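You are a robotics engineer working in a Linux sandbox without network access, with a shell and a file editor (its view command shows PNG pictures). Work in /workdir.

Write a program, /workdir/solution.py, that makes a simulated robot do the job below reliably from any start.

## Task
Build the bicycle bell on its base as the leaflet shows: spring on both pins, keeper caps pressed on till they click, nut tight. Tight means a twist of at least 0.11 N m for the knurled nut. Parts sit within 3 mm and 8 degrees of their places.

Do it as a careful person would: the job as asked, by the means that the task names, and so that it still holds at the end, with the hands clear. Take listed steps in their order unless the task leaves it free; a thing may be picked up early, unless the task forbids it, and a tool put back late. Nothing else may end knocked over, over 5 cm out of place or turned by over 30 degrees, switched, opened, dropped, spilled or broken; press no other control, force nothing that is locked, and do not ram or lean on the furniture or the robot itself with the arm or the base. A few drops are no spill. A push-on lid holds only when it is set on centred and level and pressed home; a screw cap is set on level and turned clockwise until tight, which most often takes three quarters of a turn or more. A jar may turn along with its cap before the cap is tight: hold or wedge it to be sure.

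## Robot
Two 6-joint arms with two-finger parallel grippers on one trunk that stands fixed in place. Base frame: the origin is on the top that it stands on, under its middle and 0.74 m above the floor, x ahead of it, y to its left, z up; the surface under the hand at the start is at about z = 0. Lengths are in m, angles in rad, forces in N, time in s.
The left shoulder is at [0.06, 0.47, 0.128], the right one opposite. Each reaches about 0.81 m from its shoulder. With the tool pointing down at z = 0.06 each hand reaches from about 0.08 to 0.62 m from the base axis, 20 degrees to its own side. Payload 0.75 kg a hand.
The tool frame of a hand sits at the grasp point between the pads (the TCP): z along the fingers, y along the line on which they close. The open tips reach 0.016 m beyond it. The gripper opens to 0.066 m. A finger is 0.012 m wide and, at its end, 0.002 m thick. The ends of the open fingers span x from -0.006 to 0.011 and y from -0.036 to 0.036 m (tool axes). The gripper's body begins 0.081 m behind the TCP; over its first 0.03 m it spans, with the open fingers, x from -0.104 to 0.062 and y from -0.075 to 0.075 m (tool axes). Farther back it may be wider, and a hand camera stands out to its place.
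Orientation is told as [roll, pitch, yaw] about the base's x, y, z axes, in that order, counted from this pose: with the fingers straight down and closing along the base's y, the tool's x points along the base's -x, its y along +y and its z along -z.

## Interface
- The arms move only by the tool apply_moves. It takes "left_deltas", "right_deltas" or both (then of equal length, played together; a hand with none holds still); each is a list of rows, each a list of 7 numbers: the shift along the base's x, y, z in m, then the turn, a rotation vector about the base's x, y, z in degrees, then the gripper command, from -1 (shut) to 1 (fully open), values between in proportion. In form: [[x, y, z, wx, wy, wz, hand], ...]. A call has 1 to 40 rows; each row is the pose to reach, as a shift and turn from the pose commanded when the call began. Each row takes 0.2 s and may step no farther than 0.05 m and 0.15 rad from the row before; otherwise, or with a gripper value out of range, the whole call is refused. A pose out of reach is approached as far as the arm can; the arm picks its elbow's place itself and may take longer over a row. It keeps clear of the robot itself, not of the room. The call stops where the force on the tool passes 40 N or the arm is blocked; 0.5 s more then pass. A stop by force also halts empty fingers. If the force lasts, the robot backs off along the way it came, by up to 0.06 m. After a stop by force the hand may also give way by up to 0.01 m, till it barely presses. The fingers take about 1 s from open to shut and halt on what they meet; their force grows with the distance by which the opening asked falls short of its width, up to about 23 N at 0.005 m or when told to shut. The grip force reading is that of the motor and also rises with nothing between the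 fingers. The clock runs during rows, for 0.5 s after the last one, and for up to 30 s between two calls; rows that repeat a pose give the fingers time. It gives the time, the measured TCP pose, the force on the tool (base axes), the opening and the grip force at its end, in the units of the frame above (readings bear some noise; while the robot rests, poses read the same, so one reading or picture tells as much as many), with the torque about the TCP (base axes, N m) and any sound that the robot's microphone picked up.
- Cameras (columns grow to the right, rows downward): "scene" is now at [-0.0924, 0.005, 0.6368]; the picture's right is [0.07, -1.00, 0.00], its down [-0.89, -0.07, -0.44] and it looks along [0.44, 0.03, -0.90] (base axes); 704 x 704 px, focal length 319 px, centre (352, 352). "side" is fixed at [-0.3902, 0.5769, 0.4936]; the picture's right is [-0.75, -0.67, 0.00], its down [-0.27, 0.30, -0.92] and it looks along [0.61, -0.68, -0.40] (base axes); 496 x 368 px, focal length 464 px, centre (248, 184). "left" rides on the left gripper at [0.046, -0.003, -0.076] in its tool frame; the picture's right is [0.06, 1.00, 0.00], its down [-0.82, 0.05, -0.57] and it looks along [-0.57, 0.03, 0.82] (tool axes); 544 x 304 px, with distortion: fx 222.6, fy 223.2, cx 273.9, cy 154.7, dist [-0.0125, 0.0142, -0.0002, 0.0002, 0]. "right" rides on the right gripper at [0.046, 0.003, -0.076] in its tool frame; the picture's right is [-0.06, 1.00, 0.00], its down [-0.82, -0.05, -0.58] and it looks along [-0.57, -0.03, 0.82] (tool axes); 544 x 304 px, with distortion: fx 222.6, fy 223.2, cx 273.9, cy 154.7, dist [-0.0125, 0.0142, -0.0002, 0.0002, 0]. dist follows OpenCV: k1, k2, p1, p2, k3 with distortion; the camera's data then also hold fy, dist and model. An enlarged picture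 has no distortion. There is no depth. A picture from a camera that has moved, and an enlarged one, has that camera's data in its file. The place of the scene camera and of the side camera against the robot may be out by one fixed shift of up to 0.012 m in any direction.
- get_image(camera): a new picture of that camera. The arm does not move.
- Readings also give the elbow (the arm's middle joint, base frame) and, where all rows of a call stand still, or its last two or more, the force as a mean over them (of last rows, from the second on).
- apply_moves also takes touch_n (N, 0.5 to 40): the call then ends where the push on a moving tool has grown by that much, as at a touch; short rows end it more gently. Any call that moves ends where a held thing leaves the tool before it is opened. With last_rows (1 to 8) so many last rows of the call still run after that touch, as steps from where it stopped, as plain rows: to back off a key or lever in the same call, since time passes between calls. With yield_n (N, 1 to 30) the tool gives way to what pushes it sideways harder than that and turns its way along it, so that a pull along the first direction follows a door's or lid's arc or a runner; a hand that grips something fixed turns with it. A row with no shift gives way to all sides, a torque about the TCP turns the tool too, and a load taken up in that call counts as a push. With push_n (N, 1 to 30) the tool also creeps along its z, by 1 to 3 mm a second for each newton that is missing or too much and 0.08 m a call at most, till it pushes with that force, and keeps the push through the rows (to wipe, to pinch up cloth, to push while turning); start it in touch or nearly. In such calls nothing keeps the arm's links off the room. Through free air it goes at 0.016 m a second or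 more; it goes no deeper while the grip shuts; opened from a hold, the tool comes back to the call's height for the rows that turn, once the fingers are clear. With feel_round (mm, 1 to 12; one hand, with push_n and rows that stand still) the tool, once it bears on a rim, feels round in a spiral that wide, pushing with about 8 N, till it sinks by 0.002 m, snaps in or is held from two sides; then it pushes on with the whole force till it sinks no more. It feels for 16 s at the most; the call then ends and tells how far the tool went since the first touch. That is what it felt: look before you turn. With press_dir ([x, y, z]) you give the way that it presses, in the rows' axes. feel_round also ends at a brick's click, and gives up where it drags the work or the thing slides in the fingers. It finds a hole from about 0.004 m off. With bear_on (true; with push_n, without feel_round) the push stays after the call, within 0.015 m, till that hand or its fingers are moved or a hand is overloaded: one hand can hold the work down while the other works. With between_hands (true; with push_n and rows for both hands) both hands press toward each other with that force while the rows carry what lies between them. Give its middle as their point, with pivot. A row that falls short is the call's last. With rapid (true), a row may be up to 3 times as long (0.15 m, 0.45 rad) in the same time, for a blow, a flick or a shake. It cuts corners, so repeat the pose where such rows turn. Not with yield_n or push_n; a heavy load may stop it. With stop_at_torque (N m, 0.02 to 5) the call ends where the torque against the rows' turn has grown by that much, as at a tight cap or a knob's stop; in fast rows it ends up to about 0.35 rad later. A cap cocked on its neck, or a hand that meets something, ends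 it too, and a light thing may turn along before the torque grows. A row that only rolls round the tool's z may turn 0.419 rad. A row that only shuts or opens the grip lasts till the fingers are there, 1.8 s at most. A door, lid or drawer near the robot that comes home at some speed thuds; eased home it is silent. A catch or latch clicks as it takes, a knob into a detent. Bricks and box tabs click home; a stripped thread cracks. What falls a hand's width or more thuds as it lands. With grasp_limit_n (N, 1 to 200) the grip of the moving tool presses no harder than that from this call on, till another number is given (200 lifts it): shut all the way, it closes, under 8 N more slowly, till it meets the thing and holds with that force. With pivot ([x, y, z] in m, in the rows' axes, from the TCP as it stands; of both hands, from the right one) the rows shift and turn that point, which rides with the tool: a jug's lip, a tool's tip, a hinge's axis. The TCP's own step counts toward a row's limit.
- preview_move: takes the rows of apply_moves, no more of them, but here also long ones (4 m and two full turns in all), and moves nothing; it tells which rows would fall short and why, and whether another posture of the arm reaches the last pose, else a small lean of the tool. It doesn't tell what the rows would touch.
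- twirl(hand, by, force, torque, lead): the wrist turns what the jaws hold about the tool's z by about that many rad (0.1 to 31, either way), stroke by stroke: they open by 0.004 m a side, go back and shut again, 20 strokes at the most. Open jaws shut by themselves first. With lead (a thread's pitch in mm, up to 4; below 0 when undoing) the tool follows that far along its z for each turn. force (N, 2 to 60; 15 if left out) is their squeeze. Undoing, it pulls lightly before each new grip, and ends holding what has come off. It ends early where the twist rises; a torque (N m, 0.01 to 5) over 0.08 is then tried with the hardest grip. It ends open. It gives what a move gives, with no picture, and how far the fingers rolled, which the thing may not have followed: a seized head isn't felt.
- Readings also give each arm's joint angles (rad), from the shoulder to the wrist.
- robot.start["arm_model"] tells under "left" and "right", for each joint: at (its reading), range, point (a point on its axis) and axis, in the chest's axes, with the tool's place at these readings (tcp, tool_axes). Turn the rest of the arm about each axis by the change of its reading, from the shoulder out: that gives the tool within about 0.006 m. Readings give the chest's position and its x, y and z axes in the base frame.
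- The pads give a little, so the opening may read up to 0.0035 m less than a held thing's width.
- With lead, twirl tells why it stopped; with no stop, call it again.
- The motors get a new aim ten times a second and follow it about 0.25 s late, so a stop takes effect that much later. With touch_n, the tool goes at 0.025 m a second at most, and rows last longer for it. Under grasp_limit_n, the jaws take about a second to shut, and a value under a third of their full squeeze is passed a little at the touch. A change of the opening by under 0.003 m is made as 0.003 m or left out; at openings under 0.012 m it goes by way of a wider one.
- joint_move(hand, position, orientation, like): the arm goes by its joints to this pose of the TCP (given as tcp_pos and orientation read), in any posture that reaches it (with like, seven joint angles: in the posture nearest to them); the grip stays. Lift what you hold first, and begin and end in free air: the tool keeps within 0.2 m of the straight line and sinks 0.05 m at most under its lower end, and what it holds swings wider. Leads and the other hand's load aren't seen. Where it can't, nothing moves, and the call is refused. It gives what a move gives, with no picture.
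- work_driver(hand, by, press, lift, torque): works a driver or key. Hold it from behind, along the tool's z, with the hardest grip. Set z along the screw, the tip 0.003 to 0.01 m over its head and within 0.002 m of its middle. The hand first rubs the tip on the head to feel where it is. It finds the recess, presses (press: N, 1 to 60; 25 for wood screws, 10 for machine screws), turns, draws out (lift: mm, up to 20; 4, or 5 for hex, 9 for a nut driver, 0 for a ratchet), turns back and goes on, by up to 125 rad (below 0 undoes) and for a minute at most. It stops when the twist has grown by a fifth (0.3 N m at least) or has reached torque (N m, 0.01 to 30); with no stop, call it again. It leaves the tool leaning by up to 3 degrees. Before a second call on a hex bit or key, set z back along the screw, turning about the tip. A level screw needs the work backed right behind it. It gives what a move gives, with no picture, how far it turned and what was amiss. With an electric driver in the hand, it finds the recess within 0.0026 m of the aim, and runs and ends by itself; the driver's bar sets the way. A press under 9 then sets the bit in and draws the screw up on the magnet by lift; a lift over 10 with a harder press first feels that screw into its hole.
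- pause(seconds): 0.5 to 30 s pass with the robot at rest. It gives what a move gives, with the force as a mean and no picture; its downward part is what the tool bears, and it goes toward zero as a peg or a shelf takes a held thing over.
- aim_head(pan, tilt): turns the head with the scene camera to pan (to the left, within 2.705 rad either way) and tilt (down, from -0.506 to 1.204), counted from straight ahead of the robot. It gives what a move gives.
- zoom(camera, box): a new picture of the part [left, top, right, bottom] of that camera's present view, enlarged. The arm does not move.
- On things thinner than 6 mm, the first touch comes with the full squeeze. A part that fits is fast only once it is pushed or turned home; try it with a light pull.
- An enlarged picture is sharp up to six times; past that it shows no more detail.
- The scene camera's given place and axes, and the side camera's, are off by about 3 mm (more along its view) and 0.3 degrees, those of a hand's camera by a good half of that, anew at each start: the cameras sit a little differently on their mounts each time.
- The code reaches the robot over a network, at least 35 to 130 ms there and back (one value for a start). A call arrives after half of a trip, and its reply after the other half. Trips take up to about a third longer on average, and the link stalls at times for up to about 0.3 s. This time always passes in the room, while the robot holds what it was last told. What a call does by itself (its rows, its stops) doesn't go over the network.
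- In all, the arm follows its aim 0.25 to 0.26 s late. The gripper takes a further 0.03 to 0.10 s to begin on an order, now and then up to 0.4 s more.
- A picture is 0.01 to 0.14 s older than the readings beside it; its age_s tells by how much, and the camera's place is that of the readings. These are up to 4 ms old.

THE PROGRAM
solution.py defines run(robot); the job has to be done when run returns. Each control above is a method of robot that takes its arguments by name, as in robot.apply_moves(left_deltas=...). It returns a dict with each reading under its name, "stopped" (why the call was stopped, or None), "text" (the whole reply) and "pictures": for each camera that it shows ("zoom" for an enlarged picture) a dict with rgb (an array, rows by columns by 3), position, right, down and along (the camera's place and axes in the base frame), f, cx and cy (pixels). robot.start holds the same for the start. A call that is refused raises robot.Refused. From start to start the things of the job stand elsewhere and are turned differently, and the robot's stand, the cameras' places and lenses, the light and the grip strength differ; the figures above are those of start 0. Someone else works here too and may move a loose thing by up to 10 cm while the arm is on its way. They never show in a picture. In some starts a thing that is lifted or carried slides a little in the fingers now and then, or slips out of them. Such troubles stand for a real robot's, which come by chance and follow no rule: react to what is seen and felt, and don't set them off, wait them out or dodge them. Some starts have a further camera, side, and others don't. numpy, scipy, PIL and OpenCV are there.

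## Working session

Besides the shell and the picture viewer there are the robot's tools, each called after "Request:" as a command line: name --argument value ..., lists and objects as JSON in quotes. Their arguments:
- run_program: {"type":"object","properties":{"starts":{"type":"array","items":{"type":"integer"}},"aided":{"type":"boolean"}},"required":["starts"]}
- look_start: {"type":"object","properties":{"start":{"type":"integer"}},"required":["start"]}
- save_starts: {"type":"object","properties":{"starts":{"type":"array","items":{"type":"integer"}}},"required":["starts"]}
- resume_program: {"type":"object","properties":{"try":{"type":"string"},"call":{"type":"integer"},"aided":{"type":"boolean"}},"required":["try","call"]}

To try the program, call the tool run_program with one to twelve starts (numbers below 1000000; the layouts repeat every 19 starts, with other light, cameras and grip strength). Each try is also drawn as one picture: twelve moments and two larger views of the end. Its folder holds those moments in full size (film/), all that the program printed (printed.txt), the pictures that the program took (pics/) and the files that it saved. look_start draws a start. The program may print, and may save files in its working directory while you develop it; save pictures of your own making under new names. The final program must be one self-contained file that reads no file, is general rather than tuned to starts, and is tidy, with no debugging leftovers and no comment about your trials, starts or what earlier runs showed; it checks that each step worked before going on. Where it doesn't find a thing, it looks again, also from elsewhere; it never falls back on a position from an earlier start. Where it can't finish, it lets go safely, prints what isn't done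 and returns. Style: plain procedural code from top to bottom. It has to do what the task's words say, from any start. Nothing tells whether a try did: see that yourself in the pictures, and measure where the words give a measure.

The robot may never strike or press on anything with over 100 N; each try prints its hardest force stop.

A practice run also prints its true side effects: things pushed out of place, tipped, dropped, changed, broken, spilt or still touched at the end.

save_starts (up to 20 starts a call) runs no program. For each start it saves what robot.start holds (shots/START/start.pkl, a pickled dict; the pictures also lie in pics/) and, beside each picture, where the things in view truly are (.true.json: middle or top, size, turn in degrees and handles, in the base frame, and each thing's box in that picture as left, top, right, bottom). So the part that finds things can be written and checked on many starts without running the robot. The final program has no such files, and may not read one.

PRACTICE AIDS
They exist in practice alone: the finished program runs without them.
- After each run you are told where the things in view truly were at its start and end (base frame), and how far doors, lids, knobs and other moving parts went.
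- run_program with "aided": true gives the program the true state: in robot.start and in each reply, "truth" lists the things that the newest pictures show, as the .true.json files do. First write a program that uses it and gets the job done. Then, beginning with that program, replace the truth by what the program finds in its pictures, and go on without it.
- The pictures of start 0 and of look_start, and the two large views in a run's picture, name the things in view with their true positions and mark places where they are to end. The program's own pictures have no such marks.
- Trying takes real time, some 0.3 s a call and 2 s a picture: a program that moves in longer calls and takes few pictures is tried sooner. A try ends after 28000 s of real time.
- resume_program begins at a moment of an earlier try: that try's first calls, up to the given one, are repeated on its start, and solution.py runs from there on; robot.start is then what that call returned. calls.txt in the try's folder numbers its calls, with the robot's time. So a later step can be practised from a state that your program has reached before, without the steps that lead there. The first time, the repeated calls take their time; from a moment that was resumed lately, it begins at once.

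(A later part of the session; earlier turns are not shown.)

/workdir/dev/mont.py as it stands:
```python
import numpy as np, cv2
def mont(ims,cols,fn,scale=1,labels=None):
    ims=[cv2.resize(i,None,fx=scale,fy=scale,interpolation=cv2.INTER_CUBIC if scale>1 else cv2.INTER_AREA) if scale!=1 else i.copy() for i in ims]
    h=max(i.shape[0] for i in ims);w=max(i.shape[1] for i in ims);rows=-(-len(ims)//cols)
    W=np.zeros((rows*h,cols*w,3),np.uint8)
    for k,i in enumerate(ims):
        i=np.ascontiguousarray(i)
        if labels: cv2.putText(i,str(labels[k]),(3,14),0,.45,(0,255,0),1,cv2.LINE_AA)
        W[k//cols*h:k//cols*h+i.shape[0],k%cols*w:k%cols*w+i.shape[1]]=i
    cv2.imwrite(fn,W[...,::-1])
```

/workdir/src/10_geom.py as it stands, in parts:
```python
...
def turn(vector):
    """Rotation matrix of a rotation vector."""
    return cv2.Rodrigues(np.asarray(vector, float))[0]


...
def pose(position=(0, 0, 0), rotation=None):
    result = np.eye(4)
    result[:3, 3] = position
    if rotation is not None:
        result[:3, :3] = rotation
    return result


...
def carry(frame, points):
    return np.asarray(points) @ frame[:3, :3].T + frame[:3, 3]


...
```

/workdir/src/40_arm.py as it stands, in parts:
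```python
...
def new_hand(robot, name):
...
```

```bash
cd /workdir; cat src/30_fit.py src/40_arm.py; cat solution.py; cat dev/base.py dev/rec.py
```

```text
# ---------------------------------------------------------------- fitting shapes to pictures

def prepared(picture):
    """Adds the camera's pose and the colour gradients to a picture."""
    axes = np.array([picture["right"], picture["down"], picture["along"]]).T
    view = dict(picture, frame=pose(picture["position"], Rotation.from_matrix(axes).as_matrix()))
    smooth = cv2.GaussianBlur(picture["rgb"].astype(np.float32), (0, 0), 0.9)
    gain = 1.0 / (cv2.blur(smooth.mean(2), (9, 9)) + 60.0)[..., None]
    view["smooth"] = smooth
    view["gx"] = cv2.Sobel(smooth, cv2.CV_32F, 1, 0, scale=0.125) * gain
    view["gy"] = cv2.Sobel(smooth, cv2.CV_32F, 0, 1, scale=0.125) * gain
    view["grain"] = max(0.003, float(np.median(np.sqrt((view["gx"][::3, ::3] ** 2).sum(2)))))
    return view


def project(view, points):
    local = carry(inverse(view["frame"]), points)
    return local[..., :2] / local[..., 2:].clip(1e-3) * view["f"] + [view["cx"], view["cy"]] - 0.5


def sight(view, pixels):
    """Directions of the lines of sight through pixels."""
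    flat = (np.asarray(pixels, float) + 0.5 - [view["cx"], view["cy"]]) / view["f"]
    return unit(np.concatenate([flat, np.ones_like(flat[..., :1])], -1) @ view["frame"][:3, :3].T)


def at_height(view, pixels, height):
    rays, eye = sight(view, pixels), view["frame"][:3, 3]
    return eye + rays * (height - eye[2]) / rays[..., 2:]


def seen_edges(shape, frame, view, covers=(), border=2):
    """The shape's edge points that show in a view: their numbers, places, pixels and normals."""
    eye = view["frame"][:3, 3]
    points, tangents = outlines(shape, carry(inverse(frame), eye))
    points, tangents = carry(frame, points), tangents @ frame[:3, :3].T
    pixels = project(view, points)
    ways = project(view, points + 0.1 * MM * tangents) - pixels
    height, width = view["rgb"].shape[:2]
    lengths = np.linalg.norm(ways, axis=1) * np.linalg.norm(points - eye, axis=1) / (0.1 * MM * view["f"])
    keep = np.flatnonzero((pixels > border).all(1) & (pixels < [width - 1 - border, height - 1 - border]).all(1)
                          & (lengths > 0.3))
    keep = keep[~hidden(shape, frame, eye, points[keep])]
    for cover, place, slack in covers:
        keep = keep[~hidden(cover, place, eye, points[keep], slack)]
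    return keep, points[keep], pixels[keep], unit(ways[keep]) @ [[0, 1], [-1, 0]]


def edge_peaks(view, pixels, normals, reach):
    """Offsets and strengths (0 to 1) of the picture's edges along each normal."""
    steps = np.arange(-reach - 1, reach + 2, dtype=np.float32)
    ways = normals @ [[0, -1], [1, 0]]
    spots = (pixels[:, None] + steps[None, :, None] * normals[:, None]).astype(np.float32)
    gx = gy = 0
    for slide in (-1.5, 0.0, 1.5):
        grid = spots + (slide * ways[:, None]).astype(np.float32)
        gx = gx + cv2.remap(view["gx"], grid, None, cv2.INTER_LINEAR) / 3
        gy = gy + cv2.remap(view["gy"], grid, None, cv2.INTER_LINEAR) / 3
    across = np.linalg.norm(gx * normals[:, None, :1] + gy * normals[:, None, 1:], axis=2)
    along = np.linalg.norm(gx * ways[:, None, :1] + gy * ways[:, None, 1:], axis=2)
    before, here, after = across[:, :-2], across[:, 1:-1], across[:, 2:]
    offsets = steps[1:-1] + 0.5 * (before - after) / np.minimum(before - 2 * here + after, -1e-9)
    excess = (here - 2.0 * along[:, 1:-1] - view["grain"]).clip(0)
    peaks = (here > before) & (here >= after)
    return np.where(peaks, offsets, 0), peaks * excess / (excess + 0.012)


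def edge_slopes(view, origin, points, normals):
    """How each edge moves along its normal, in pixels, when the shape is nudged."""
    local = carry(inverse(view["frame"]), points)
    slopes = np.c_[normals, -(normals * local[:, :2]).sum(1) / local[:, 2]] * view["f"] / local[:, 2:]
    slopes = slopes @ view["frame"][:3, :3].T
    return np.c_[slopes, np.cross(points - origin, slopes)]


def spread(across, up, tilt, yaw):
    """Covariance of a pose from spreads in mm and degrees."""
    return np.diag(np.r_[np.array([across, across, up]) * MM, np.radians([tilt, tilt, yaw])] ** 2)


def refine(shape, frame, views, prior, covariance, covers=(), widths=(4.0, 2.0, 1.0, 0.7)):
    """Pulls the shape's edges onto the pictures' edges. Gives the frame, the match and its covariance."""
    stiffness = np.linalg.inv(covariance)
    match, hessian = 0.0, stiffness
    for width in widths:
        found = []
        for view in views:
            _, points, pixels, normals = seen_edges(shape, frame, view, covers)
            if len(points):
                found.append((edge_slopes(view, frame[:3, 3], points, normals),
                              *edge_peaks(view, pixels, normals, int(2.5 * width + 1.5))))
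        if sum(len(item[0]) for item in found) < 12:
            return frame, 0.0, covariance
        slopes, offsets, strengths = (np.concatenate(items) for items in zip(*found))
        step, off_prior = np.zeros(6), gap(prior, frame)
        for _ in range(5):
            misses = offsets - (slopes @ step)[:, None]
            pulls = strengths * np.exp(-0.5 * (misses / width) ** 2)
            totals = pulls.sum(1)
            aims = (pulls * offsets).sum(1) / (totals + 1e-9)
            weights = totals / (totals + 0.3) * min(0.5, 100 / len(slopes)) / width ** 2
            hessian = slopes.T @ (weights[:, None] * slopes) + stiffness
            step = np.linalg.solve(hessian, slopes.T @ (weights * aims) - stiffness @ off_prior)
        match = float(pulls.max(1).mean())
        frame = nudged(frame, step)
    return frame, match, np.linalg.inv(hessian)


def edge_maps(view):
    """For each of twelve directions, how strong an edge lies near each pixel."""
    if "maps" not in view:
        gx, gy = view["gx"], view["gy"]
        xx, xy, yy = (gx * gx).sum(2), (gx * gy).sum(2), (gy * gy).sum(2)
        view["maps"] = []
        for angle in np.arange(12) * np.pi / 12:
            c, s = math.cos(angle), math.sin(angle)
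            across = (c * c * xx + 2 * c * s * xy + s * s * yy).clip(0)
            excess = (np.sqrt(across) - 1.5 * np.sqrt((xx + yy - across).clip(0)) - 1.5 * view["grain"]).clip(0)
            near = cv2.GaussianBlur(cv2.dilate(excess / (excess + 0.015), np.ones((3, 3), np.uint8)), (0, 0), 1.0)
            view["maps"].append(near - 0.6 * cv2.blur(near, (21, 21)))
    return view["maps"]


def slide(shape, frame, view, reach, covers=(), count=1):
    """Slides the shape's edges over the picture, up to reach pixels. Gives the best scores and pixel shifts."""
    _, _, pixels, normals = seen_edges(shape, frame, view, covers, border=-reach // 2)
    if len(pixels) < 12:
        return []
    chosen = np.linspace(0, len(pixels) - 1, min(len(pixels), 300)).astype(int)
    bins = np.round(np.arctan2(normals[chosen, 1], normals[chosen, 0]) * 12 / np.pi).astype(int) % 12
    maps, (height, width) = edge_maps(view), view["rgb"].shape[:2]
    scores = np.zeros((2 * reach + 1, 2 * reach + 1), np.float32)
    for (u, v), index in zip(np.round(pixels[chosen]).astype(int) - reach, bins):
        left, top = max(u, 0), max(v, 0)
        right, bottom = min(u + 2 * reach + 1, width), min(v + 2 * reach + 1, height)
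        if right > left and bottom > top:
            scores[top - v:bottom - v, left - u:right - u] += maps[index][top:bottom, left:right]
    best = []
    for _ in range(count):
        _, score, _, spot = cv2.minMaxLoc(scores)
        best.append((score / len(chosen), np.array(spot) - reach))
        cv2.circle(scores, spot, 6, -1e3, -1)
    return best


def moved_in_view(frame, view, shift, covariance):
    """The likeliest shift of the frame that moves its image by so many pixels."""
    origin = frame[:3, 3]
    start, eye = project(view, origin), view["frame"][:3, 3]
    ray = sight(view, start + shift)
    stiffness = np.linalg.inv(covariance[:3, :3])
    return shifted(frame, eye + ray * (ray @ stiffness @ (origin - eye)) / (ray @ stiffness @ ray) - origin)


def locate(shape, guesses, views, covariance, reach, covers=(), tries=3):
    """Best fit near any of the guessed frames, searched within reach (m) in the first view."""
    view, starts = views[0], []
    for guess in guesses:
        pixels = int(np.clip(reach * view["f"] / norm(guess[:3, 3] - view["frame"][:3, 3]), 3, 200))
        for score, shift in slide(shape, guess, view, pixels, covers, 2):
            starts.append((score, moved_in_view(guess, view, shift, covariance)))
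    starts.sort(key=lambda item: -item[0])
    fits = [refine(shape, start, views, start, covariance, covers)
            for score, start in starts[:tries] if score >= 0.6 * starts[0][0]]
    return max(fits, key=lambda item: item[1], default=(guesses[0], 0.0, covariance))

# ---------------------------------------------------------------- moving the arms
# Friction and gravity keep the tool some millimetres off its command. The offset is steady while
# the tool goes down, so exact places are reached from above, and each hand learns its offset on the way.

JOINTS = [0, 1, 3, 4, 5, 6]
DOWN = np.diag([-1.0, 1.0, -1.0])
FULL_OPENING = 0.066
WAIST_PLAY = 0.0028


def new_hand(robot, name):
    model, chest = robot.start["arm_model"][name], np.array(robot.start["chest position"])
    side = 1 if name == "left" else -1
    along = unit(np.array([-0.574, 0.0343 * side, 0.818]))
    right = unit(np.cross(np.cross(along, [0.0595 * side, 0.998, 0]), along))
    hand = dict(
        robot=robot, name=name, side=side, grip=1.0, lean=np.eye(3), tips=np.array([0, 0, 0.016]), lead=np.zeros(6),
        zero=np.array(model["at"])[JOINTS], limits=np.array(model["range"])[JOINTS],
        pivots=np.array(model["point"])[JOINTS] + chest, axes=unit(np.array(model["axis"])[JOINTS]),
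        home=pose(np.array(model["tcp"]) + chest, Rotation.from_matrix(np.array(model["tool_axes"]).T).as_matrix()),
        mount=pose([0.0464, -0.0028 * side, -0.0757 - 0.0005 * side], np.array([right, np.cross(along, right), along]).T))
    take_readings(hand, robot.start)
    hand["command"] = hand["read"].copy()
    return hand


def forward(hand, angles):
    """Tool pose and Jacobian at these joint angles."""
    frame, axes, pivots = np.eye(4), [], []
    for axis, pivot, angle in zip(hand["axes"], hand["pivots"], angles - hand["zero"]):
        axes.append(frame[:3, :3] @ axis)
        pivots.append(carry(frame, pivot))
        rotation = turn(axis * angle)
        frame = frame @ pose(pivot - rotation @ pivot, rotation)
    frame = frame @ hand["home"]
    return frame, np.c_[np.cross(axes, frame[:3, 3] - pivots), axes].T


def solve_arm(hand, target, angles):
    """Joint angles for a tool pose, sought from the given ones, and whether they reach it."""
    for _ in range(25):
        frame, jacobian = forward(hand, angles)
        miss = gap(frame, target)
        if np.abs(miss).max() < 2e-6:
            return angles, True
        step = np.linalg.solve(jacobian.T @ jacobian + 1e-6 * np.eye(6), jacobian.T @ miss)
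        angles = angles + step / max(1.0, np.abs(step).max() / 0.5)
    return angles, False


def take_readings(hand, reply):
    name = hand["name"]
    hand["read"] = pose(reply[name + "_tcp_pos"],
                        Rotation.from_euler("xyz", reply[name + "_orientation"]).as_matrix() @ DOWN)
    hand["angles"] = solve_arm(hand, hand["read"], np.array(reply[name + "_joint angles"])[JOINTS])[0]
    hand["opening"] = reply[name + "_gripper_width"]
    hand["force"] = np.array(reply[name + "_ft_force"])
    hand["reply"] = reply


def grip_frame(hand):
    """Where the middle of the fingertips is, with the hand's true lean."""
    return pose(hand["read"][:3, 3], hand["lean"] @ hand["read"][:3, :3]) @ pose(hand["tips"])


def as_read(hand, frame):
    """The tool pose that the readings show when the fingertips are at this frame."""
    tool = frame @ pose(-hand["tips"])
    return pose(tool[:3, 3], hand["lean"].T @ tool[:3, :3])


def send(hand, commands, **options):
    """Plays commanded tool poses, with as many rows between them as the step limits need."""
    poses, last = [], hand["command"]
    for command in commands:
        step = gap(last, command)
        count = max(1, math.ceil(norm(step[:3]) / 0.04), math.ceil(norm(step[3:]) / 0.14))
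        poses += [nudged(last, step * (index + 1) / count) for index in range(count)]
        last = command
    while poses:
        steps = np.array([gap(hand["command"], item) for item in poses[:40]])
        count = len(steps) if np.linalg.norm(steps[:, 3:], axis=1).max() < 2.8 else 19
        rows = np.c_[steps[:count, :3], np.degrees(steps[:count, 3:]), np.full(count, hand["grip"])]
        reply = hand["robot"].apply_moves(**{hand["name"] + "_deltas": rows.tolist()}, **options)
        hand["command"], poses = poses[count - 1], poses[count:]
        take_readings(hand, reply)
        if reply["stopped"] or "out of reach" in reply["text"]:
            hand["command"] = nudged(hand["read"], hand["lead"])
            return False
    return True


def glide(hand, frame, pace=0.02):
    """Moves the fingertips straight to a frame, by at most pace (m) a row."""
    start = hand["command"]
    step = gap(start, nudged(as_read(hand, frame), hand["lead"]))
    count = max(1, math.ceil(norm(step[:3]) / pace))
    return send(hand, [nudged(start, step * min(1, (index + 1) / count)) for index in range(count + 1)])


def sink(hand, frame, point=np.zeros(3), last=2.0 * MM):
    """Lowers the fingertips to a frame in shrinking steps, steering by the readings.

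    Gives how far a point of the grip frame ends beside its place and above it."""
    goal = carry(frame, point)
    radius = (goal - hand["pivots"][0]) * [1, 1, 0]
    across = unit(np.cross([0, 0, 1], radius))
    play, level, stalls = np.zeros(3), None, 0
    for _ in range(30):
        here = grip_frame(hand)
        miss, askew = goal - carry(here, point), gap(here, frame)[3:]
        height = -miss[2]
        stalls = stalls + 1 if level is not None and level - height < 0.3 * MM else 0
        if height < 0.4 * last or stalls > 6:
            break
        step = height if height < 1.4 * last else max(last, 0.35 * height)
        gain = 1.0 if level is None else 0.7 if height > 8 * MM else 0.5
        if height < 8 * MM or norm(askew) < 0.006:
            askew = np.zeros(3)
        elif level is not None:
            askew = 0.8 * askew
        swing = across * WAIST_PLAY * norm(radius) * np.clip(miss @ across / (0.6 * MM), -1, 1)
        shift = gain * miss * [1, 1, 0] - [0, 0, step] + swing - play - np.cross(askew, here[:3, :3] @ (hand["tips"] + point))
        play, level = swing, height
        if not send(hand, [nudged(hand["command"], np.r_[shift, askew])] * (2 if norm(shift) > 4 * MM else 1)):
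            break
        hand["lead"] = np.clip(gap(hand["read"], shifted(hand["command"], -play)), -0.06, 0.06)
        if DEBUG: print('   %.1f'%(step*1e3),(goal-carry(grip_frame(hand),point))*1e3,np.degrees(gap(grip_frame(hand),frame)[3:]),file=DEBUG)
    miss = goal - carry(grip_frame(hand), point)
    return norm(miss[:2]), -miss[2]
exec(open('/workdir/dev/base.py').read())
from rec import Rec
def run(robot):
    global DEBUG; DEBUG=open('dbg.txt','w')
    robot=Rec(robot); H={n:new_hand(robot,n) for n in('left','right')}; out=dict(start={k:v for k,v in robot.start.items() if k!='pictures'},T=[])
    def travel(h,F):
        q=solve_arm(h,as_read(h,F),np.r_[h['angles'][0],0,1.3,0,1.7,h['angles'][5]])[0]; q0=h['angles']; n=int(np.abs(q-q0).max()/.1)+2
        s=np.r_[np.linspace(0,1,n+1)[1:],1]; s=s*s*(3-2*s)
        send(h,[nudged(forward(h,q0+(q-q0)*k)[0],h['lead']) for k in s])
    for h in H.values(): travel(h,pose([.26,.47*h['side'],.24],DOWN))
    for h in H.values():
        sd=h['side']
        for p,yaw,lean in(([.25,.27,.08],-40,0),([.25,.1,.15],-90,0),([.22,-.03,.15],10,0),([.26,-.1,.15],-90,-25),([.3,.5,.01],0,0)):
            F=pose(np.array(p)*[1,sd,1],spun(z=yaw*sd)[:3,:3]@DOWN)@spun(y=lean); print(p,file=DEBUG)
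            if p[2]<.05: travel(h,shifted(F,[0,0,.15]))
            travel(h,shifted(F,[0,0,.035])); e0=gap(grip_frame(h),shifted(F,[0,0,.035])); n0=robot.n
            a=sink(h,shifted(F,[0,0,.01])); n=robot.n-n0; b=sink(h,F); m=robot.n-n0-n; G=grip_frame(h)
            send(h,[h['command']]*(1 if p[2]>.05 else 10),push_n=3,press_dir=[0,0,-1]); c=gap(G,grip_frame(h)); print(h['reply']['text'][-900:],file=DEBUG)
            print(h['name'][0],np.round(e0[:3]*1e3),n,np.round(np.array(a)*1e3,1),m,np.round(np.array(b)*1e3,1),'%.1f'%np.degrees(norm(gap(G,F)[3:])),np.round(c[:3]*1e3,1),np.round(h['lead']*1e3))
            h['command']=nudged(h['read'],h['lead']); glide(h,shifted(F,[0,0,.03]))
        travel(h,pose([.26,.47*h['side'],.24],DOWN))
    out['log']=robot.log; pickle.dump(out,open('out.pkl','wb')); DEBUG.close()
import sys,glob,pickle,json,time
sys.path.insert(0,'/workdir/dev')
from mont import mont
for _f in sorted(glob.glob('/workdir/src/*.py')): exec(compile(open(_f).read(),_f,'exec'))
np.set_printoptions(precision=3,suppress=True,linewidth=170)
def overlay(view,items,covers=(),k=2,crop=None):
    im=cv2.resize(view['rgb'],None,fx=k,fy=k,interpolation=cv2.INTER_CUBIC)
    for j,(shape,frame) in enumerate(items):
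        _,_,px,_=seen_edges(shape,frame,view,covers)
        for u,v in px: cv2.circle(im,(int(((u+.5)*k-.5)*16),int(((v+.5)*k-.5)*16)),12,[(0,255,0),(255,0,255),(0,255,255),(255,255,0)][j%4],-1,cv2.LINE_AA,4)
    return im
def loadpic(f):
    c=json.load(open(f.replace('.png','.json'))); c={k:(np.array(v) if isinstance(v,list) else v) for k,v in c.items()}
    c['rgb']=cv2.imread(f)[...,::-1].copy(); return prepared(c)
import pickle,time
class Rec:
    """wraps robot, records calls (without pictures)"""
    def __init__(s,r): s.r=r; s.start=r.start; s.Refused=r.Refused; s.log=[]; s.n=0
    def __getattr__(s,n):
        def f(**k):
            x=getattr(s.r,n)(**k); s.n+=1
            s.log.append((n,k,{a:b for a,b in x.items() if a!='pictures'})); return x
        return f
```

View /workdir/start0/pics/000_scene.png

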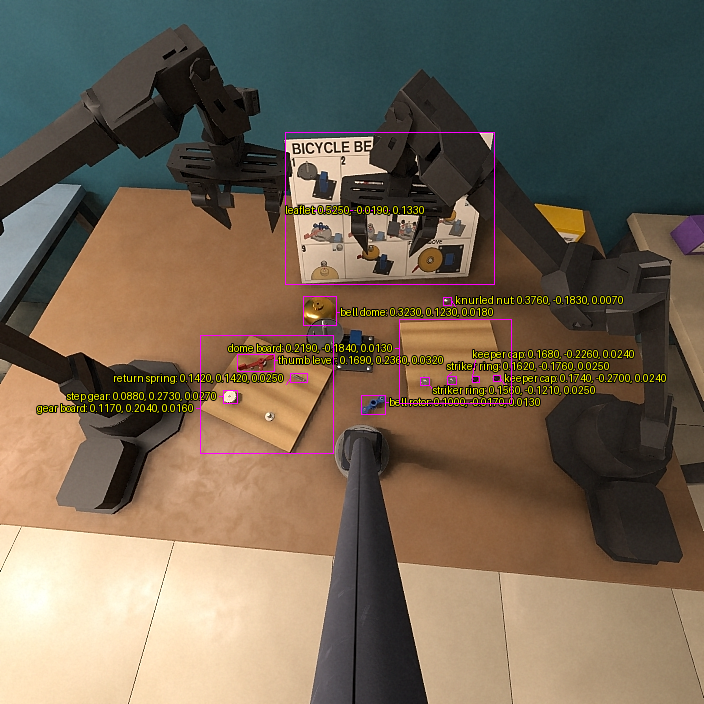

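```bash
cd /workdir; ls shots/0 shots/0/pics; python -c "
import json
d=json.load(open('shots/0/pics/000_scene.true.json'))
for t in d if isinstance(d,list) else d.items(): print(t)
"; ls runs pics; cat dev/mont.py
```

```text
shots/0:
pics
start.pkl

shots/0/pics:
000_left.json
000_left.png
000_left.true.json
000_right.json
000_right.png
000_right.true.json
000_scene.json
000_scene.png
000_scene.true.json
000_side.json
000_side.png
000_side.true.json
('time_s', 0.0)
('things', [{'name': 'thumb lever', 'centre': [0.169, 0.236, 0.032], 'size': [0.055, 0.062, 0.017], 'yaw': -110.0, 'tilt': 0, 'foot_top_z': [0.023, 0.04], 'box': [237, 354, 274, 371]}, {'name': 'return spring', 'centre': [0.142, 0.142, 0.025], 'size': [0.04, 0.006, 0.006], 'yaw': -110.0, 'tilt': 0, 'foot_top_z': [0.022, 0.028], 'box': [290, 373, 307, 382]}, {'name': 'step gear', 'centre': [0.088, 0.273, 0.027], 'size': [0.025, 0.023, 0.008], 'yaw': -110.0, 'tilt': 0, 'foot_top_z': [0.023, 0.032], 'box': [223, 390, 237, 403]}, {'name': 'bell rotor', 'centre': [0.1, -0.017, 0.013], 'size': [0.057, 0.015, 0.026], 'yaw': -52.0, 'tilt': 0, 'foot_top_z': [0.0, 0.026], 'box': [361, 395, 385, 414]}, {'name': 'striker ring', 'centre': [0.156, -0.121, 0.025], 'size': [0.018, 0.018, 0.003], 'yaw': -83.0, 'tilt': 0, 'foot_top_z': [0.023, 0.026], 'box': [420, 377, 429, 385]}, {'name': 'striker ring', 'centre': [0.162, -0.176, 0.025], 'size': [0.018, 0.018, 0.003], 'yaw': -83.0, 'tilt': 0, 'foot_top_z': [0.023, 0.026], 'box': [447, 376, 456, 384]}, {'name': 'bell dome', 'centre': [0.323, 0.123, 0.018], 'size': [0.08, 0.08, 0.035], 'yaw': -9.0, 'tilt': 0, 'foot_top_z': [0.0, 0.035], 'box': [303, 296, 336, 325]}, {'name': 'keeper cap', 'centre': [0.168, -0.226, 0.024], 'size': [0.012, 0.012, 0.008], 'yaw': -83.0, 'tilt': 0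, 'foot_top_z': [0.02, 0.028], 'box': [472, 376, 479, 382]}, {'name': 'keeper cap', 'centre': [0.174, -0.27, 0.024], 'size': [0.012, 0.012, 0.008], 'yaw': -83.0, 'tilt': 0, 'foot_top_z': [0.02, 0.028], 'box': [493, 375, 500, 381]}, {'name': 'knurled nut', 'centre': [0.376, -0.183, 0.007], 'size': [0.016, 0.016, 0.014], 'yaw': 66.0, 'tilt': 0, 'foot_top_z': [0.0, 0.014], 'box': [443, 297, 451, 305]}, {'name': 'leaflet', 'centre': [0.525, -0.019, 0.133], 'size': [0.42, 0.193, 0.265], 'yaw': -83.0, 'tilt': 0, 'foot_top_z': [0.0, 0.265], 'box': [285, 132, 494, 284]}, {'name': 'dome board', 'centre': [0.219, -0.184, 0.013], 'size': [0.21, 0.19, 0.026], 'yaw': -83.0, 'tilt': 0, 'foot_top_z': [0.0, 0.026], 'box': [399, 319, 511, 403]}, {'name': 'gear board', 'centre': [0.117, 0.204, 0.016], 'size': [0.21, 0.19, 0.032], 'yaw': -110.0, 'tilt': 0, 'foot_top_z': [0.0, 0.032], 'box': [200, 335, 333, 453]}])
pics:
a.png
b.png
c.png
m1.png
m2.png
m3.png

runs:
002_start3
003_start3
004_start15
005_start15
006_start15
007_start1
007_start15
007_start8
008_start15
008_start2
008_start5
009_start5
010_start15
010_start5
011_start5
012_start12
012_start5
import numpy as np, cv2
def mont(ims,cols,fn,scale=1,labels=None):
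    ims=[cv2.resize(i,None,fx=scale,fy=scale,interpolation=cv2.INTER_CUBIC if scale>1 else cv2.INTER_AREA) if scale!=1 else i.copy() for i in ims]
    h=max(i.shape[0] for i in ims);w=max(i.shape[1] for i in ims);rows=-(-len(ims)//cols)
    W=np.zeros((rows*h,cols*w,3),np.uint8)
    for k,i in enumerate(ims):
        i=np.ascontiguousarray(i)
        if labels: cv2.putText(i,str(labels[k]),(3,14),0,.45,(0,255,0),1,cv2.LINE_AA)
        W[k//cols*h:k//cols*h+i.shape[0],k%cols*w:k%cols*w+i.shape[1]]=i
    cv2.imwrite(fn,W[...,::-1])
```

```bash
cd /workdir; ls runs/002_start3 runs/002_start3/pics runs/003_start3/pics runs/007_start15 runs/007_start15/pics | head -120
```

```text
runs/002_start3:
calls.txt
film
film.png
pics
printed.txt
solution.py

runs/002_start3/pics:
000_left.json
000_left.png
000_right.json
000_right.png
000_scene.json
000_scene.png
000_side.json
000_side.png
001_zoom.json
001_zoom.png
002_zoom.json
002_zoom.png
003_zoom.json
003_zoom.png
004_zoom.json
004_zoom.png
005_zoom.json
005_zoom.png
006_zoom.json
006_zoom.png
007_zoom.json
007_zoom.png
008_zoom.json
008_zoom.png
009_zoom.json
009_zoom.png
010_zoom.json
010_zoom.png

runs/003_start3/pics:
000_left.json
000_left.png
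000_right.json
000_right.png
000_scene.json
000_scene.png
000_side.json
000_side.png
020_zoom.json
020_zoom.png
021_zoom.json
021_zoom.png
022_left.json
022_left.png

runs/007_start15:
calls.txt
film
film.png
out.pkl
pics
printed.txt
solution.py

runs/007_start15/pics:
000_left.json
000_left.png
000_right.json
000_right.png
000_scene.json
000_scene.png
000_side.json
000_side.png
004_zoom.json
004_zoom.png
005_zoom.json
005_zoom.png
006_zoom.json
006_zoom.png
007_zoom.json
007_zoom.png
008_zoom.json
008_zoom.png
013_zoom.json
013_zoom.png
044_zoom.json
044_zoom.png
053_zoom.json
053_zoom.png
089_zoom.json
089_zoom.png
```

```bash
cd /workdir; python -c "
import sys; sys.path.insert(0,'dev')
from mont import mont
import cv2,glob
fs=sorted(glob.glob('runs/002_start3/pics/*zoom.png'))+sorted(glob.glob('runs/003_start3/pics/*zoom.png'))
mont([cv2.imread(f)[...,::-1] for f in fs],5,'pics/a.png',.45,[f[5:8]+f[-12:-9] for f in fs])
"
```

```text
(no output)
```

View /workdir/pics/a.png

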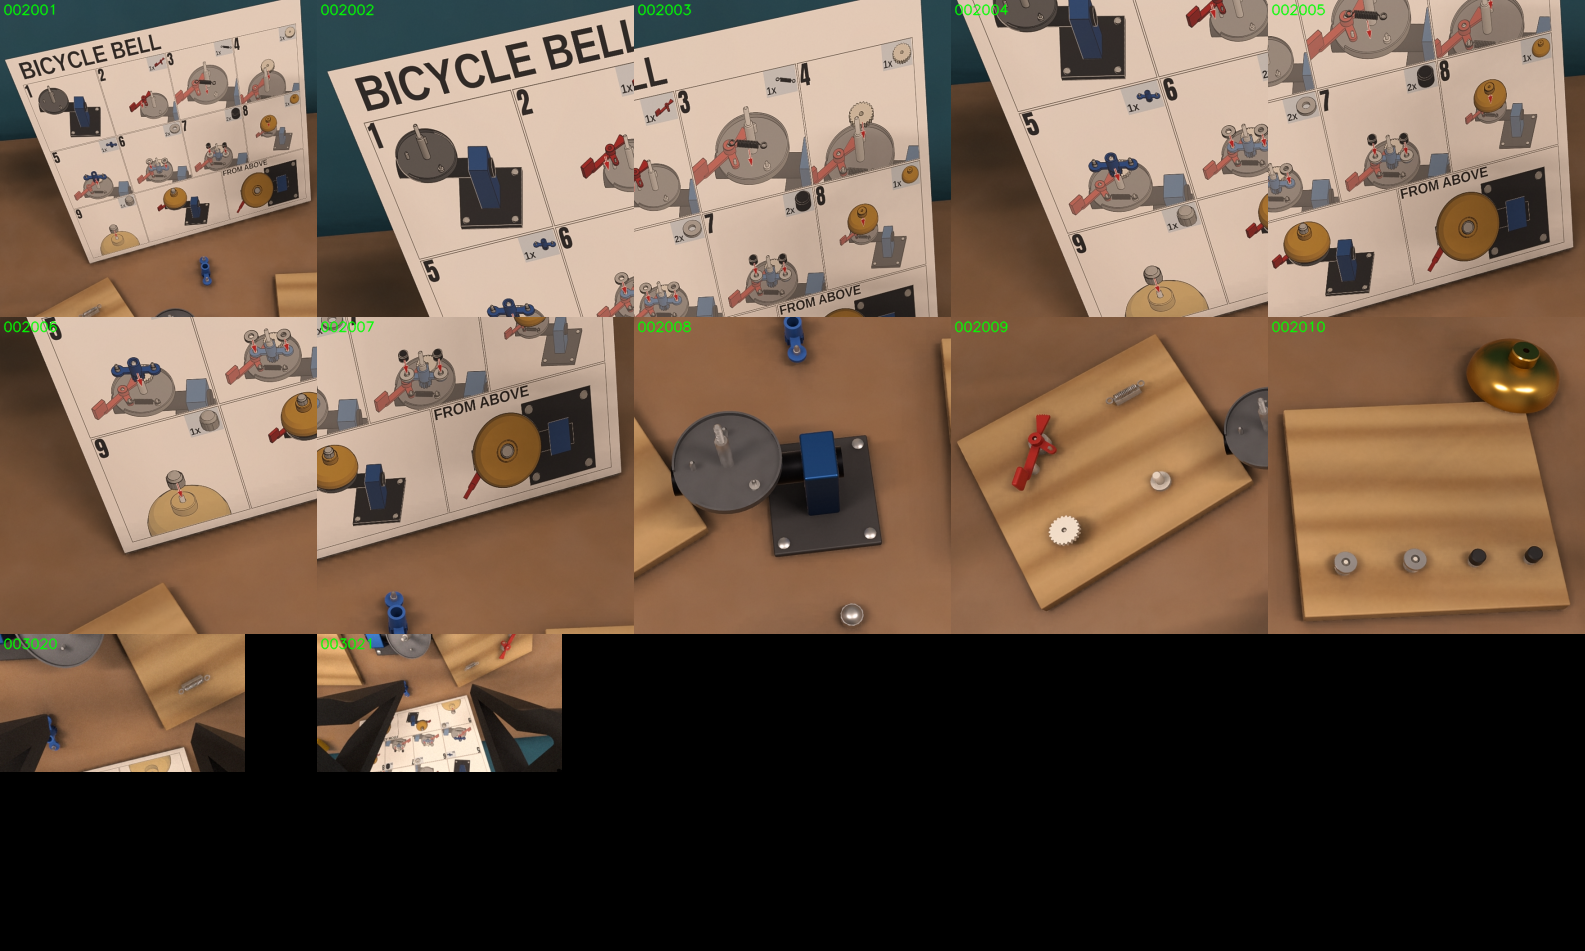

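```bash
cd /workdir; cat > /tmp/t.py <<'E'
exec(open('/workdir/dev/base.py').read())
class F: pass
for n in (0,5,8):
  r=F(); r.start=pickle.load(open(f'shots/{n}/start.pkl','rb'))
  for nm in('left','right'):
    h=new_hand(r,nm); fr=np.eye(4); 
    if n==0 or nm=='left':
      print(n,nm,np.round(h['angles']-h['zero'],4))
      for a,p,q in zip(h['axes'],h['pivots'],-h['zero']):
        if n<8: print('  ',fr[:3,:3]@a,np.round(carry(fr,p)*1e3,1)); 
        R=turn(a*q); fr=fr@pose(p-R@p,R)
      print(np.round(fr@h['home'],4)[:3].ravel())
  print(r.start['left_tcp_pos'],r.start['right_tcp_pos'],r.start['chest position'],r.start['chest axes'])
for n in range(19):
  s=pickle.load(open(f'shots/{n}/start.pkl','rb')); p=s['pictures']['scene']; print(n,s['left_tcp_pos'],s['right_tcp_pos'],np.round(s['left_orientation'],2),np.round(p['position'],3),round(p['f']),p['rgb'].shape,s['head pan, tilt'],list(s['pictures']))
E
python /tmp/t.py
```

```text
0 left [ 0.     0.001 -0.001 -0.001  0.001 -0.001]
   [ 0.  0. -1.] [ 60.1 470.1  79.9]
   [-0.  1.  0.] [ 60.1 470.1 127.9]
   [-0.  1. -0.] [119.7 470.1 427.9]
   [ 0.  0. -1.] [119.6 470.1 627.9]
   [-0.  1.  0.] [119.7 470.  727.9]
   [ 0.  0. -1.] [119.7 470.1 832.6]
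[ 1.     0.001 -0.001  0.12  -0.001  1.    -0.     0.47   0.001  0.     1.     0.928]
0 right [-0.     0.006 -0.013  0.002  0.007  0.001]
   [0. 0. 1.] [  60.1 -469.9   79.9]
   [-0.  1.  0.] [  60.1 -469.9  127.9]
   [-0.  1.  0.] [ 119.6 -469.9  427.9]
   [-0. -0.  1.] [ 119.7 -469.9  628. ]
   [ 0.  1. -0.] [ 119.7 -469.8  727.9]
   [-0. -0.  1.] [ 119.7 -469.9  832.6]
[ 1.    -0.001 -0.001  0.12   0.001  1.    -0.    -0.47   0.001  0.     1.     0.928]
[0.2891, 0.206, 0.2968] [0.2893, -0.028, 0.2705] [0.0001, 0.0001, 0.1279] [[1.0, -0.0002, 0.0], [0.0002, 1.0, 0.0], [0.0, 0.0, 1.0]]
5 left [ 0.    -0.001  0.001 -0.001 -0.    -0.   ]
   [ 0.  0. -1.] [ 59.9 469.8  79.9]
   [-0.  1.  0.] [ 59.9 469.8 127.9]
   [-0.  1.  0.] [119.4 469.8 427.9]
   [ 0.  0. -1.] [119.4 469.8 628. ]
   [-0.  1.  0.] [119.3 469.8 728. ]
   [ 0.  0. -1.] [119.3 469.8 832.7]
[ 1.     0.001 -0.001  0.119 -0.001  1.    -0.     0.47   0.001  0.     1.     0.928]
[0.2844, 0.0586, 0.2697] [0.2932, -0.1992, 0.2717] [-0.0001, -0.0002, 0.1279] [[1.0, 0.0, 0.0], [0.0, 1.0, 0.0], [0.0, 0.0, 1.0]]
8 left [ 0.    -0.001  0.001  0.    -0.     0.001]
[ 1.     0.001 -0.001  0.12  -0.001  1.    -0.     0.47   0.001  0.     1.     0.928]
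[0.3251, 0.142, 0.2699] [0.3295, -0.1311, 0.2697] [0.0003, -0.0, 0.128] [[1.0, 0.0, 0.0], [0.0, 1.0, 0.0], [0.0, 0.0, 1.0]]
0 [0.2891, 0.206, 0.2968] [0.2893, -0.028, 0.2705] [ 0.01  0.01 -0.  ] [-0.092  0.005  0.637] 319 (704, 704, 3) [0.073, 1.11] ['scene', 'right', 'left', 'side']
1 [0.3214, 0.1498, 0.2701] [0.2798, -0.0756, 0.2699] [0.01 0.01 0.  ] [-0.083  0.004  0.646] 294 (704, 704, 3) [0.058, 0.986] ['scene', 'right', 'left', 'side']
2 [0.2964, 0.1951, 0.2708] [0.2822, -0.0678, 0.2691] [0.01 0.   0.  ] [-0.079  0.     0.651] 288 (704, 704, 3) [0.002, 0.925] ['scene', 'right', 'left', 'side']
3 [0.3968, 0.4696, 0.3002] [0.3022, -0.2902, 0.3028] [0.   0.01 0.  ] [-0.098 -0.008  0.633] 344 (704, 704, 3) [-0.122, 1.168] ['scene', 'right', 'left', 'side']
4 [0.3968, 0.4708, 0.2896] [0.3315, -0.3067, 0.2936] [ 0.    0.01 -0.  ] [-0.094 -0.013  0.636] 307 (704, 704, 3) [-0.199, 1.114] ['scene', 'right', 'left', 'side']
5 [0.2844, 0.0586, 0.2697] [0.2932, -0.1992, 0.2717] [0.01 0.   0.  ] [-0.083 -0.004  0.646] 365 (704, 704, 3) [-0.045, 0.981] ['scene', 'right', 'left', 'side']
6 [0.3349, 0.1158, 0.27] [0.3369, -0.1108, 0.2686] [0.01 0.01 0.  ] [-0.079 -0.004  0.651] 264 (704, 704, 3) [-0.049, 0.925] ['scene', 'right', 'left', 'side']
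7 [0.3242, 0.1431, 0.2705] [0.3259, -0.1384, 0.2696] [ 0.01  0.01 -0.  ] [-0.094  0.002  0.635] 267 (704, 704, 3) [0.026, 1.136] ['scene', 'right', 'left', 'side']
8 [0.3251, 0.142, 0.2699] [0.3295, -0.1311, 0.2697] [0.01 0.01 0.  ] [-0.095 -0.006  0.635] 358 (704, 704, 3) [-0.091, 1.138] ['scene', 'right', 'left', 'side']
9 [0.2823, 0.0677, 0.2698] [0.3285, -0.2596, 0.2713] [ 0.01  0.   -0.  ] [-0.078 -0.016  0.654] 360 (704, 704, 3) [-0.192, 0.888] ['scene', 'right', 'left', 'side']
10 [0.2886, 0.034, 0.2692] [0.3392, -0.2455, 0.2711] [0.01 0.   0.  ] [-0.098 -0.008  0.633] 354 (704, 704, 3) [-0.133, 1.168] ['scene', 'right', 'left', 'side']
11 [0.3268, 0.1378, 0.2699] [0.3342, -0.1173, 0.2696] [ 0.01  0.01 -0.  ] [-0.092 -0.002  0.637] 319 (704, 704, 3) [-0.028, 1.11] ['scene', 'right', 'left', 'side']
12 [0.2811, 0.072, 0.2695] [0.3325, -0.2548, 0.2712] [ 0.01  0.01 -0.  ] [-0.089 -0.008  0.64 ] 276 (704, 704, 3) [-0.113, 1.065] ['scene', 'right', 'left', 'side']
13 [0.2685, 0.1098, 0.3103] [0.2779, -0.0825, 0.2944] [ 0.01  0.   -0.  ] [-0.09  -0.001  0.638] 292 (704, 704, 3) [-0.021, 1.084] ['scene', 'right', 'left', 'side']
14 [0.2874, 0.0425, 0.2689] [0.299, -0.1908, 0.2707] [ 0.01  0.01 -0.  ] [-0.082 -0.02   0.65 ] 317 (704, 704, 3) [-0.255, 0.935] ['scene', 'right', 'left', 'side']
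15 [0.3075, 0.1768, 0.2703] [0.3268, -0.1372, 0.27] [0.01 0.01 0.  ] [-0.088 -0.002  0.64 ] 298 (704, 704, 3) [-0.024, 1.058] ['scene', 'right', 'left', 'side']
16 [0.2888, 0.0322, 0.2687] [0.3162, -0.2733, 0.2942] [0.01 0.01 0.  ] [-0.096 -0.01   0.634] 277 (704, 704, 3) [-0.152, 1.145] ['scene', 'right', 'left', 'side']
17 [0.318, 0.1574, 0.2703] [0.3241, -0.1438, 0.27] [ 0.01  0.   -0.  ] [-0.093  0.007  0.637] 276 (704, 704, 3) [0.105, 1.11] ['scene', 'right', 'left', 'side']
18 [0.33, 0.1308, 0.2696] [0.3122, -0.1669, 0.2702] [ 0.01  0.01 -0.  ] [-0.098 -0.005  0.632] 330 (704, 704, 3) [-0.073, 1.176] ['scene', 'right', 'left', 'side']
```

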